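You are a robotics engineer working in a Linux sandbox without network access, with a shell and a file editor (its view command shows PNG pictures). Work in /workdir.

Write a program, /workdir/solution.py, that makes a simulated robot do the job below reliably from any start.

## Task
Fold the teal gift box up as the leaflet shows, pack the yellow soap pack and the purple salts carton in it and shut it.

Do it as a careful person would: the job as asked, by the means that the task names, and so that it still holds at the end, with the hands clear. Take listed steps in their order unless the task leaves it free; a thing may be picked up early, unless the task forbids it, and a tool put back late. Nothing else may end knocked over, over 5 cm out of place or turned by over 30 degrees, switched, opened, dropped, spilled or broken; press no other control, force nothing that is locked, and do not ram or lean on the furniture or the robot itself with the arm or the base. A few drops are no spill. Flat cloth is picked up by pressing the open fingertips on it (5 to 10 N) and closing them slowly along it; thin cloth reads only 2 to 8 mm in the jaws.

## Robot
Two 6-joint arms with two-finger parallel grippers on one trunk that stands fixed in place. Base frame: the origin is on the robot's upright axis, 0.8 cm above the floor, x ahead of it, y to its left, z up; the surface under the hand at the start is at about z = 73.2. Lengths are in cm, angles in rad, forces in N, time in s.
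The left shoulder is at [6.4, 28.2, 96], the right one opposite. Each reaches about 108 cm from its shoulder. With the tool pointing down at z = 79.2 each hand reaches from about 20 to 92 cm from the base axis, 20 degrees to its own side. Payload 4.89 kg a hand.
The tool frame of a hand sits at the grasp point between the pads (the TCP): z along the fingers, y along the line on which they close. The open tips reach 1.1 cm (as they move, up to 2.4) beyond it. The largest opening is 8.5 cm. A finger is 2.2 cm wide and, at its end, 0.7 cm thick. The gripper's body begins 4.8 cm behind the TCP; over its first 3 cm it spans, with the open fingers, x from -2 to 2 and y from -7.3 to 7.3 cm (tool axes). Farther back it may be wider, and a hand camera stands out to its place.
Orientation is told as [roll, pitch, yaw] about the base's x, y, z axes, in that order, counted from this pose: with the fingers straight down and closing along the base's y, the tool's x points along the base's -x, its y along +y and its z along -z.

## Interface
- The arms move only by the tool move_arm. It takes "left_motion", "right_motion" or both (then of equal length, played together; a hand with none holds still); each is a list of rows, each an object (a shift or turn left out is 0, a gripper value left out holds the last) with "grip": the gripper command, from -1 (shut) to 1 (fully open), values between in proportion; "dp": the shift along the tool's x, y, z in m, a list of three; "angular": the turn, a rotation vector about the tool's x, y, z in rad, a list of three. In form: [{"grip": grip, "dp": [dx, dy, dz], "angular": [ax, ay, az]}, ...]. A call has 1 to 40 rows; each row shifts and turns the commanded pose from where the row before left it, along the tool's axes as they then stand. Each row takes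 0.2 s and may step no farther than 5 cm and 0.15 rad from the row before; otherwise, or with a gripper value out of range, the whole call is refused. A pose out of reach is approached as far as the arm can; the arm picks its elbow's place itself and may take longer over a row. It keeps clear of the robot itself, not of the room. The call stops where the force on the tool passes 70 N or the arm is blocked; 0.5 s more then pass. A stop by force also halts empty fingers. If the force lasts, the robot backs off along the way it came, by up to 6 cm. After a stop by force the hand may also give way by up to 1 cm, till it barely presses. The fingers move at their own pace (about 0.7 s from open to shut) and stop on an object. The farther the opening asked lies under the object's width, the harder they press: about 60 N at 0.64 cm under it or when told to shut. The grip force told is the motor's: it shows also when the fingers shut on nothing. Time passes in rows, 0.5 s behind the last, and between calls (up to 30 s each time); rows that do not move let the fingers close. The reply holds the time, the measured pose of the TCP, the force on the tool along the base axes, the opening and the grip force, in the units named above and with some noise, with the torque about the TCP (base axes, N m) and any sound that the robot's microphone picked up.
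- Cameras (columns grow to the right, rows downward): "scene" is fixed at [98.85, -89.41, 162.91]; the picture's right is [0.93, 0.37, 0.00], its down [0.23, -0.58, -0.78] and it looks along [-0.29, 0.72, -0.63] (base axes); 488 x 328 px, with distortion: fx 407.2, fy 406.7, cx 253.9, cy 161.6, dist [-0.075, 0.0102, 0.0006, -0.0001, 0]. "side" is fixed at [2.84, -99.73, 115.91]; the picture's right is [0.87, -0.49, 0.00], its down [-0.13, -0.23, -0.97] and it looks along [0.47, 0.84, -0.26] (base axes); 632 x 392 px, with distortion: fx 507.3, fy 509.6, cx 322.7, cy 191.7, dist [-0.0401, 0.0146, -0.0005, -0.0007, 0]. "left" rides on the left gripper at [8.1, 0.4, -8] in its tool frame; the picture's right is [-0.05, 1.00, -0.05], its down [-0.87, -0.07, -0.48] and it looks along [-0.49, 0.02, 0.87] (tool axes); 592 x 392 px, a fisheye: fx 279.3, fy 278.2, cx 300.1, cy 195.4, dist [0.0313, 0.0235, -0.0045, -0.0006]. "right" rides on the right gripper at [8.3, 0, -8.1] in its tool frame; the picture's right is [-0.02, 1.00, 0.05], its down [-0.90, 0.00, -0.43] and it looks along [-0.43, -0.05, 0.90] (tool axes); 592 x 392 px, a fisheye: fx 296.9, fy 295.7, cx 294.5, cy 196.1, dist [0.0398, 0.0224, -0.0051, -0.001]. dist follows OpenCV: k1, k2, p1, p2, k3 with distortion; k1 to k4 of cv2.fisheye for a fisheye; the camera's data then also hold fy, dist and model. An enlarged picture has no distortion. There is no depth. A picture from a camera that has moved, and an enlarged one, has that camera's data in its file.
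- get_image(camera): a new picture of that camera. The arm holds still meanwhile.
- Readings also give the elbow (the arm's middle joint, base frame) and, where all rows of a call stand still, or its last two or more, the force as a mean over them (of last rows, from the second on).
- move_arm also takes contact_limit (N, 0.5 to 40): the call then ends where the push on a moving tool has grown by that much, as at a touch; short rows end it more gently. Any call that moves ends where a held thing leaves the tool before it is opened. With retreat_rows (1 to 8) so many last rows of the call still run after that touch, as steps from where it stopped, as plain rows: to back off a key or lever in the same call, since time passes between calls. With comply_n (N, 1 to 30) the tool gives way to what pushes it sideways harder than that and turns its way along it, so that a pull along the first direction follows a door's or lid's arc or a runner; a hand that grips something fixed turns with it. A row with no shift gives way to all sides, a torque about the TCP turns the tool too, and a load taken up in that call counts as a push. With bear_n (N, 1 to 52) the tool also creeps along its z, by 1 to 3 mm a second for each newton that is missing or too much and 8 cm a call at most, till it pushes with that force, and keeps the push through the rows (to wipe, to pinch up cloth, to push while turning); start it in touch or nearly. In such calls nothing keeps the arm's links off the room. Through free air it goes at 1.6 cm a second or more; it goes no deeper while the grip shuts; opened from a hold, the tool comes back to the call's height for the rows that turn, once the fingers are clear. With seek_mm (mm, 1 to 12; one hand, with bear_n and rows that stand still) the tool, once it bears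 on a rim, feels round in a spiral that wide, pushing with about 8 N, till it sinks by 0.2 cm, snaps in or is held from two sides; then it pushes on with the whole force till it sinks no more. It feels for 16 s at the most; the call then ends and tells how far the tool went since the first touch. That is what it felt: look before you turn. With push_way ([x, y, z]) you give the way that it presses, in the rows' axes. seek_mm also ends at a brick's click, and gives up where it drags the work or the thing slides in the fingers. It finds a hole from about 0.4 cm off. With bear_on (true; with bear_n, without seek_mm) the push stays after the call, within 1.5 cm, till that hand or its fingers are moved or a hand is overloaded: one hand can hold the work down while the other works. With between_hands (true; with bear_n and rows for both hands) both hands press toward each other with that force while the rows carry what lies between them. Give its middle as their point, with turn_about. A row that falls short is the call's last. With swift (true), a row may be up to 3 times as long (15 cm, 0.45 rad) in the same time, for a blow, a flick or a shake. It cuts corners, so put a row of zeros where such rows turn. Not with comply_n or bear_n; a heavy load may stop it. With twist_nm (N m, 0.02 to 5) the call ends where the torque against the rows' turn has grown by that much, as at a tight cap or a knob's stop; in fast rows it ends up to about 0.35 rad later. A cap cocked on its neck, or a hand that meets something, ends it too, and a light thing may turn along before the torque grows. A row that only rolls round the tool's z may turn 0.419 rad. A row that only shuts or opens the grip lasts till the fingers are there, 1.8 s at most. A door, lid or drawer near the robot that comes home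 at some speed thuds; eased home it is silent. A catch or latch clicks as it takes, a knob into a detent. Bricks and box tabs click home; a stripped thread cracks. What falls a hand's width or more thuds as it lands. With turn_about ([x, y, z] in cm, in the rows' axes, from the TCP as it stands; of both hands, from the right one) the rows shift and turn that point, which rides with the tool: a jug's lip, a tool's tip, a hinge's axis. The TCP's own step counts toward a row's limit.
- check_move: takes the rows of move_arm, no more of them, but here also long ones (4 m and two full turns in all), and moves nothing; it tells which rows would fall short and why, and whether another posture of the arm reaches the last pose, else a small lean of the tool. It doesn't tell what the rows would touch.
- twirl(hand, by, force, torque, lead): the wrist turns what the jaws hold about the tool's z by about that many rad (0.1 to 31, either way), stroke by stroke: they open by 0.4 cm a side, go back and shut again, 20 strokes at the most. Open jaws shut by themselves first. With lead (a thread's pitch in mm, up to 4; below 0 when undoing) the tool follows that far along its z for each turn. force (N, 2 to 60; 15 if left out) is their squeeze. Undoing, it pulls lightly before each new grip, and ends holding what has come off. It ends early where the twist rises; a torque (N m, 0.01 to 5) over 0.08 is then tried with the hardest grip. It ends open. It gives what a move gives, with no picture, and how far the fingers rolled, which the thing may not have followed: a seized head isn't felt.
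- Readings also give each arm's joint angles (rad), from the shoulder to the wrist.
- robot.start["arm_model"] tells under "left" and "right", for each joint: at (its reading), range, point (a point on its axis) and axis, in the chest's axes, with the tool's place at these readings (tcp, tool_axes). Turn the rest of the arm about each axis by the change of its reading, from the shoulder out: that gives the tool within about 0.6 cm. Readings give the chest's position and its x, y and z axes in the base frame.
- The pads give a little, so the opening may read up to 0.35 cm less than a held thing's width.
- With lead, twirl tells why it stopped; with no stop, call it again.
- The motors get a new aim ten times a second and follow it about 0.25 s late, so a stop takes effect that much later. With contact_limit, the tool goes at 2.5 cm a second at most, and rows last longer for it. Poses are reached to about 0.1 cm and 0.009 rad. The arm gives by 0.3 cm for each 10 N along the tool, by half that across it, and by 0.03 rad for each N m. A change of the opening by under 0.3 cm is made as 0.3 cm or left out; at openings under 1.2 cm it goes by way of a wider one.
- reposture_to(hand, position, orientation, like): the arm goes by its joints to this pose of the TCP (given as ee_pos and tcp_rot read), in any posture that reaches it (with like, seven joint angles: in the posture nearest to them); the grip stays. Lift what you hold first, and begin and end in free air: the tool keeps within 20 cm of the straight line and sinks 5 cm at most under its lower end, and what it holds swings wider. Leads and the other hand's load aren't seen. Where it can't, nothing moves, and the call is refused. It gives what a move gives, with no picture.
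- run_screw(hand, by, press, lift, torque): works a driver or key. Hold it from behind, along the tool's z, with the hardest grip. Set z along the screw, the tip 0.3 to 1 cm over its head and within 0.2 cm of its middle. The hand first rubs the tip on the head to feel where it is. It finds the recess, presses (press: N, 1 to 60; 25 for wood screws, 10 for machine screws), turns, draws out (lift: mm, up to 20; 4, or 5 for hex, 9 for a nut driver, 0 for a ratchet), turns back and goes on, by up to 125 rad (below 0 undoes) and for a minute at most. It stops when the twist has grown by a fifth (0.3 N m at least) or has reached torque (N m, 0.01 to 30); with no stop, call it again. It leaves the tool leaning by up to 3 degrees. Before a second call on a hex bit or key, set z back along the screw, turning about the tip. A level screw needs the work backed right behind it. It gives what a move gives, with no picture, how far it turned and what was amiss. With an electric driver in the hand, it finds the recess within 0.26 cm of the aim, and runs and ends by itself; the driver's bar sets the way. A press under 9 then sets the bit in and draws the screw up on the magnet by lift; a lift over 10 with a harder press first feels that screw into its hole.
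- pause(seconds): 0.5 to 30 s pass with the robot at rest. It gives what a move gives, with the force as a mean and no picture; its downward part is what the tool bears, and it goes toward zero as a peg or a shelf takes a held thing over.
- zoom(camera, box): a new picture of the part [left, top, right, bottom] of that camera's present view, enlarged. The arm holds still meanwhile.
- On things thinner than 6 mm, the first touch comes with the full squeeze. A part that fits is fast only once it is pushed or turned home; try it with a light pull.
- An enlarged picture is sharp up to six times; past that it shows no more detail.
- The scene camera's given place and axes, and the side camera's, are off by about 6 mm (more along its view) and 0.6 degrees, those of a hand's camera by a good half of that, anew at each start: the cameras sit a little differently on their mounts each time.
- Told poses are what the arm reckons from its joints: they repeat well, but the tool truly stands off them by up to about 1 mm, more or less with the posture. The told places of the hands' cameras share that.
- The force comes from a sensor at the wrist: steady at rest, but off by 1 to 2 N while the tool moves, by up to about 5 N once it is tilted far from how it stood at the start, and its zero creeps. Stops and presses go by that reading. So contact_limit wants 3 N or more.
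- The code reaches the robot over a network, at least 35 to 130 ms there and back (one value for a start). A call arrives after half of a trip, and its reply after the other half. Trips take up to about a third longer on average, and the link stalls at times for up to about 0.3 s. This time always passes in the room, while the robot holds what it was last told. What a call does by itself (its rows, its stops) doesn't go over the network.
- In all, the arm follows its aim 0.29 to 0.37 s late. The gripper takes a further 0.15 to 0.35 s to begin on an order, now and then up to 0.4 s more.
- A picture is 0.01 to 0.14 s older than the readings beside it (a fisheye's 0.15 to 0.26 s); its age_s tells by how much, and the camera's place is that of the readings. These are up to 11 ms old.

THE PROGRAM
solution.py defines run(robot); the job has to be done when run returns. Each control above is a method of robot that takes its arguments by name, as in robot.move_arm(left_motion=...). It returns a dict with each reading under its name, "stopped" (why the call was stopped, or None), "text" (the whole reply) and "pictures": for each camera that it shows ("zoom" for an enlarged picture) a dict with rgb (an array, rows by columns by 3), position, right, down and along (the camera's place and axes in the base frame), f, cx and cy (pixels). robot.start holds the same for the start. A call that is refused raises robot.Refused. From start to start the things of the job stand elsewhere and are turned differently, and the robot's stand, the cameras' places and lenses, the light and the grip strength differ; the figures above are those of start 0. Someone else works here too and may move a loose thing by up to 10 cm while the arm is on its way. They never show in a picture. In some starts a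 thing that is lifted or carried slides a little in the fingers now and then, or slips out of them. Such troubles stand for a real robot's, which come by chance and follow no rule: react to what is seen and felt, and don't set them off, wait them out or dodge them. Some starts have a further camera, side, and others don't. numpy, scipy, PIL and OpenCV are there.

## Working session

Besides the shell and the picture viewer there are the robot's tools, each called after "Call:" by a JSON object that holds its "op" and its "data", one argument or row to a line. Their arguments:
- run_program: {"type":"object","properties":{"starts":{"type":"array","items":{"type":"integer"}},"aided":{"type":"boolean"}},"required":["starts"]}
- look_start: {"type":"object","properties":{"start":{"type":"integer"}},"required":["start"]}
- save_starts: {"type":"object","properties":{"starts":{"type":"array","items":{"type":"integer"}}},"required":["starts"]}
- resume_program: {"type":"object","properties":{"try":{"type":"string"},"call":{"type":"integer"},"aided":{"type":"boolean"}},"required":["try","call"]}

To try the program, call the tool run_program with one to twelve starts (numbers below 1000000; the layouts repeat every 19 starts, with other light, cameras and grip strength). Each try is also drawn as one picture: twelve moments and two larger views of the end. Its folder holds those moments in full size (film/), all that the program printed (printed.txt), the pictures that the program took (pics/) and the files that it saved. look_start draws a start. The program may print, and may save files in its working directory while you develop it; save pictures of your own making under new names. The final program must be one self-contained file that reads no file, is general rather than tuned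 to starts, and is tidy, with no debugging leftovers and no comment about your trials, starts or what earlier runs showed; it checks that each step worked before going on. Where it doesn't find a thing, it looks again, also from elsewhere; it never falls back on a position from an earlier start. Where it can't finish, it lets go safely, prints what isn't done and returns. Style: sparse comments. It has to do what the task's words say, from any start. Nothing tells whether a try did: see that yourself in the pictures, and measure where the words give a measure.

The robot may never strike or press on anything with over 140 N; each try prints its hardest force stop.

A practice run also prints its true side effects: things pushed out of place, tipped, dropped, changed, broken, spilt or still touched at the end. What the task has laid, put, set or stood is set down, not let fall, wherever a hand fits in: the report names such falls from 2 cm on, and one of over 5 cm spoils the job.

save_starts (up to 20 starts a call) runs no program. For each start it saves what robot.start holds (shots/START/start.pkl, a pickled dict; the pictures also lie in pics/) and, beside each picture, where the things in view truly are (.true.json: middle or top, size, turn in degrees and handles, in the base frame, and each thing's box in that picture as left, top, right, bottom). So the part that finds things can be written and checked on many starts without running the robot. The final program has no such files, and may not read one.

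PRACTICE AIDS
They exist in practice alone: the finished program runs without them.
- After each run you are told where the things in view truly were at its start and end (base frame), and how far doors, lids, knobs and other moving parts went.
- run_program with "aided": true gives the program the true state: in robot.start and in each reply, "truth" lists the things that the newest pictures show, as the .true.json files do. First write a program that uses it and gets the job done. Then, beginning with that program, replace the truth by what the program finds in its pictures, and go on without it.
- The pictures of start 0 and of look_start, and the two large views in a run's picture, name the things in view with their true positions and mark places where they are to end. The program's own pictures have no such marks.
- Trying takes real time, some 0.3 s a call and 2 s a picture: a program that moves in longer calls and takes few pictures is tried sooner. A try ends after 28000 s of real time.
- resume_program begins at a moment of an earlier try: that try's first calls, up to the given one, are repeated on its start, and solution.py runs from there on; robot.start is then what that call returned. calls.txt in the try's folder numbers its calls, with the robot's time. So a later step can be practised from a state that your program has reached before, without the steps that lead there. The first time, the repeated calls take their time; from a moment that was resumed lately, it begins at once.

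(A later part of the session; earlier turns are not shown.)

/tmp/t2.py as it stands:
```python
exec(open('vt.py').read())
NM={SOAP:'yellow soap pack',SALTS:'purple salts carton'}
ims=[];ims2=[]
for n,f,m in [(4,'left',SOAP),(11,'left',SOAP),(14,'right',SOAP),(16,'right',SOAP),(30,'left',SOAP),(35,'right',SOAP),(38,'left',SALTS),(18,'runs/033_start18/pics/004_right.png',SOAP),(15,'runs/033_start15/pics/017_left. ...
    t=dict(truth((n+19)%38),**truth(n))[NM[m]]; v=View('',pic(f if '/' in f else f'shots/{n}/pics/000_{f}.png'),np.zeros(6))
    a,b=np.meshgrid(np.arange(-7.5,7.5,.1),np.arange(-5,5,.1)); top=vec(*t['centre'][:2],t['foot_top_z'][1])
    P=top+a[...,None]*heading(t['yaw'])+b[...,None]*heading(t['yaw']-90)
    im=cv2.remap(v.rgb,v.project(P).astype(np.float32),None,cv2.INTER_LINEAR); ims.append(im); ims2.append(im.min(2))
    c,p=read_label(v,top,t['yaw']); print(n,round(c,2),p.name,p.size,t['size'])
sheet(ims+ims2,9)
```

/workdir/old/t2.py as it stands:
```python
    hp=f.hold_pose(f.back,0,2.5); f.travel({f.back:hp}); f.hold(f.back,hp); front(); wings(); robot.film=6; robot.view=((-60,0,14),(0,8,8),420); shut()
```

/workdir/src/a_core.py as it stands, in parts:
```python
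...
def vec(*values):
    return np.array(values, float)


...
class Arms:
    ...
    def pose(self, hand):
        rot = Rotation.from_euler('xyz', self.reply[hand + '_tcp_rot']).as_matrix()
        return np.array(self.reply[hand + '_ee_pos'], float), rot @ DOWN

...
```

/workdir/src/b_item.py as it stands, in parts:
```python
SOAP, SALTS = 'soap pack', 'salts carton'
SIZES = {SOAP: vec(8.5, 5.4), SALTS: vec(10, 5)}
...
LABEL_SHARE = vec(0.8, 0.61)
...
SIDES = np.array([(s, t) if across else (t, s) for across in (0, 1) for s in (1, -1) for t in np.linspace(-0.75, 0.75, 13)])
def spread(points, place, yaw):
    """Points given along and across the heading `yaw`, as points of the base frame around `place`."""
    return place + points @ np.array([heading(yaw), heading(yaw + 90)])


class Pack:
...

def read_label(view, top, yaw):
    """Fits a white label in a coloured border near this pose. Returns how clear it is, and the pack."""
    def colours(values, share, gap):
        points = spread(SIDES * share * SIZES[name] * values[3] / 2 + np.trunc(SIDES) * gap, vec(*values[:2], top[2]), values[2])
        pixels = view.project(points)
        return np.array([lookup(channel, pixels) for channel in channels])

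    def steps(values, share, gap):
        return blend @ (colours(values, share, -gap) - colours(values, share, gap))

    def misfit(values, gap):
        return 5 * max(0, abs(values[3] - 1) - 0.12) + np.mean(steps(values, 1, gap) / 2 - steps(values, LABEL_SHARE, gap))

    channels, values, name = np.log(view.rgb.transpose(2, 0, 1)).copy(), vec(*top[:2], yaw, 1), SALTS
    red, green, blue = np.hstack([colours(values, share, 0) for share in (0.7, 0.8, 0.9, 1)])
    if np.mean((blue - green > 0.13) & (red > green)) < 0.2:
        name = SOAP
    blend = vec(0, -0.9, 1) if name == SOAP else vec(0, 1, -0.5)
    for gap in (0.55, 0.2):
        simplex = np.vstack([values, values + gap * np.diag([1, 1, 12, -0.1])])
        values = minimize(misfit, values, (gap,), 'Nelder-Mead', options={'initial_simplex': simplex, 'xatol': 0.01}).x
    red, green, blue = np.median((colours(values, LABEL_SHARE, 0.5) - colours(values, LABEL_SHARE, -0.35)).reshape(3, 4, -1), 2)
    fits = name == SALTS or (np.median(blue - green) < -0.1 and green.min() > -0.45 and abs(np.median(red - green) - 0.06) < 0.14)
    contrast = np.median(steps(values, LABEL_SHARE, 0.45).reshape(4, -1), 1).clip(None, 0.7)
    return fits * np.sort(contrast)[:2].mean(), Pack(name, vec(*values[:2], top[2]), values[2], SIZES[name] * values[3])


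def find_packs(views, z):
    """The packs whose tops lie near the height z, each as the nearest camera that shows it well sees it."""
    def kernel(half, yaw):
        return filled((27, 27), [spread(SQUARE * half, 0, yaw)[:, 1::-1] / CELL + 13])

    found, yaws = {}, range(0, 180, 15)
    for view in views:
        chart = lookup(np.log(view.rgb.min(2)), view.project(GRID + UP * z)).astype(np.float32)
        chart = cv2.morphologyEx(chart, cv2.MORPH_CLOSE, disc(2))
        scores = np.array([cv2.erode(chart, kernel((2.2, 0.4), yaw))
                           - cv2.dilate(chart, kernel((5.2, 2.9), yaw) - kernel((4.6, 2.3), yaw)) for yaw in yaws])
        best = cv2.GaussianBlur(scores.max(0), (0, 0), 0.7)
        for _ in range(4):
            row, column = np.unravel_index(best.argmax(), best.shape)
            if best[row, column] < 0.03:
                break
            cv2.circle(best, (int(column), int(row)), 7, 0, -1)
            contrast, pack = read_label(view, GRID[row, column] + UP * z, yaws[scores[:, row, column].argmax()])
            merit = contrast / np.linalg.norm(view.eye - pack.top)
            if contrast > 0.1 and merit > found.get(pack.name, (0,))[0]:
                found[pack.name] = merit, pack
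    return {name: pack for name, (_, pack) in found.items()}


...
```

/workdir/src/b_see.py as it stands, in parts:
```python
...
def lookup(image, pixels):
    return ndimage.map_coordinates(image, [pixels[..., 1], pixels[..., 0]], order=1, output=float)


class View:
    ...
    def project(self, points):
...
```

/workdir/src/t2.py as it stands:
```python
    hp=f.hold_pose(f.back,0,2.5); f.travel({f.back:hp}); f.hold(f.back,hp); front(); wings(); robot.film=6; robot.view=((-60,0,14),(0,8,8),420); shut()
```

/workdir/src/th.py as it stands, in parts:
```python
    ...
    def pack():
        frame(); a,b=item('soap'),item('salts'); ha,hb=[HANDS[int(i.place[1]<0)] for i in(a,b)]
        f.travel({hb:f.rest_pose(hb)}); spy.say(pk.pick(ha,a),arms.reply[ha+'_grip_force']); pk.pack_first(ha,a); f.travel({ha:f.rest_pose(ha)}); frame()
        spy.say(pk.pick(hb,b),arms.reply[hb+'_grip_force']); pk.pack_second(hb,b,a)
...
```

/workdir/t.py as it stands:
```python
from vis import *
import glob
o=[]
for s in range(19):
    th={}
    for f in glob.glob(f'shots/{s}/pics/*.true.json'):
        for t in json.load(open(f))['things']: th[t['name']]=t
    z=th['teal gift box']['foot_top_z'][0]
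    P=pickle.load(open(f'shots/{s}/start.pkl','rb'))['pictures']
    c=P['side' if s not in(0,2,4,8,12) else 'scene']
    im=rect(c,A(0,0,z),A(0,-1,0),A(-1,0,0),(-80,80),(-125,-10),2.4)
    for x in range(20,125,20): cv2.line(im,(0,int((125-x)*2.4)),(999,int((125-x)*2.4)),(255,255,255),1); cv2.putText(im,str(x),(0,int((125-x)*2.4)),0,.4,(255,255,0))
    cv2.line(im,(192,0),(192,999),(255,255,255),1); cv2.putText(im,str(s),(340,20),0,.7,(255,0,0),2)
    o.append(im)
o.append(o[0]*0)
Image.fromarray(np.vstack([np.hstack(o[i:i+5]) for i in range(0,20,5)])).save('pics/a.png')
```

View /workdir/pics/m.png

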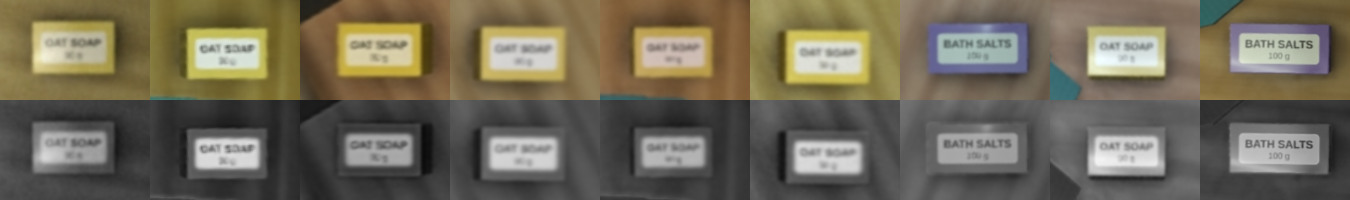

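```bash
cd /workdir && python3 - <<'E'
s=open('src/b_item.py').read()
a=s.index('def read_label'); b=s.index('def find_packs')
s=s[:a]+'''def read_label(view, top, yaw):
    """Fits a white label in a coloured border near this pose. Returns how clear it is, and the pack."""
    def ring(values, share, gap):
        points = SIDES * share * SIZES[name] * values[3] / 2 + np.trunc(SIDES) * gap
        return view.project(spread(points, vec(*values[:2], top[2]), values[2]))

    def colours(pixels):
        return np.array([lookup(channel, pixels) for channel in channels])

    def steps(values, gap):
        edges = zip((LABEL_SHARE, 1), channels[:0:-1] if name == SOAP else channels[1:])
        return np.array([lookup(c, ring(values, share, -gap)) - lookup(c, ring(values, share, gap)) for share, c in edges])

    def misfit(values, gap):
        both = np.tanh(2 * steps(values, gap))
        return 9 * max(0, abs(values[3] - 1) - 0.12) - both.min(0).mean() - both.mean()

    channels, values, name = np.log(view.rgb.transpose(2, 0, 1)).copy(), vec(*top[:2], yaw, 1), SALTS
    red, green, blue = colours(np.vstack([ring(values, share, 0) for share in (0.7, 0.8, 0.9, 1)]))
    if np.mean((blue - green > 0.12) & (red - green > -0.2)) < 0.2:
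        name = SOAP
    for gap in (0.5, 0.2):
        simplex = np.vstack([values, values + gap * np.diag([1, 1, 12, -0.1])])
        values = minimize(misfit, values, (gap,), 'Nelder-Mead', options={'initial_simplex': simplex, 'xatol': 0.01}).x
    red, green, blue = np.median(colours(ring(values, LABEL_SHARE, 0.5)) - colours(ring(values, LABEL_SHARE, -0.4)), 1)
    fits = name == SALTS or (blue - green < -0.08 and -0.4 < green < 0.05 and abs(red - green - 0.06) < 0.14)
    sides = np.median(steps(values, 0.45).reshape(2, 4, -1), 2).clip(None, 0.6)
    return fits * np.sort(sides, None)[:3].mean(), Pack(name, vec(*values[:2], top[2]), values[2], SIZES[name] * values[3])


'''+s[b:]
open('src/b_item.py','w').write(s)
E
python3 /tmp/t.py; python3 /tmp/t2.py
```

```text
11 | soap 0.2 -0 [0.16 0.12] salt 0.5 -0 [0.23 0.12] | soap 0.3 0 [0.09 0.08] salt 0.3 -0 [0.11 0.06] 0.18323254585266113
12 | soap 0.6 -0 [0.07 0.03] salt 0.7 -0 [0.17 0.09] | soap 0.4 -0 [0.07 0.03] salt 0.2 -0 [-0.08 -0.04] 0.406146764755249
15 | soap 0.5 0 [0.03 0.03] salt 0.4 -1 [0.1  0.05] | soap 0.6 0 [-0.01  0.01] salt 0.4 -1 [0.06 0.03] 0.46448707580566406
18 | soap 0.1 -0 [-0.08 -0.03] salt 0.0 0 [0.03 0.01] | soap 0.1 0 [-0.11 -0.05] salt 0.1 1 [-0.03 -0.01] 0.17883706092834473
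19 right soap pack miss [194. 265.]; 25 right salts carton miss [445. 352.]; 25 left soap pack miss [375. 294.]; [(('left', 'salts carton', 'ok'), 22), (('left', 'soap pack', 'miss'), 1), (('left', 'soap pack', 'ok'), 27), (('right', 'salts carton', 'miss'), 1), (('right', 'salts carton', 'ok'), 26), (('right', 'soap pack', 'miss'), 1), (('right', 'soap pack', 'ok'), 25), (('scene', 'salts carton', 'miss'), 6), (('scene', 'salts carton', 'ok'), 33), (('scene', 'soap pack', 'miss'), 5), (('scene', 'soap pack', 'ok'), 34)]
4 0.48 soap pack [8.29 5.27] [8.0, 5.1, 1.9]
11 0.6 soap pack [8.03 5.1 ] [7.9, 5.0, 1.8]
14 0.6 soap pack [8.4  5.34] [8.4, 5.3, 2.0]
16 0.54 soap pack [8.5 5.4] [8.2, 5.2, 1.9]
30 0.6 soap pack [7.9  5.02] [7.9, 5.0, 1.8]
35 0.51 soap pack [8.42 5.35] [8.2, 5.2, 1.9]
38 0.52 salts carton [10.  5.] [10.0, 5.0, 1.9]
18 0.36 soap pack [7.84 4.98] [7.9, 5.0, 1.8]
15 0.39 salts carton [10.01  5.01] [10.0, 5.0, 1.9]
```

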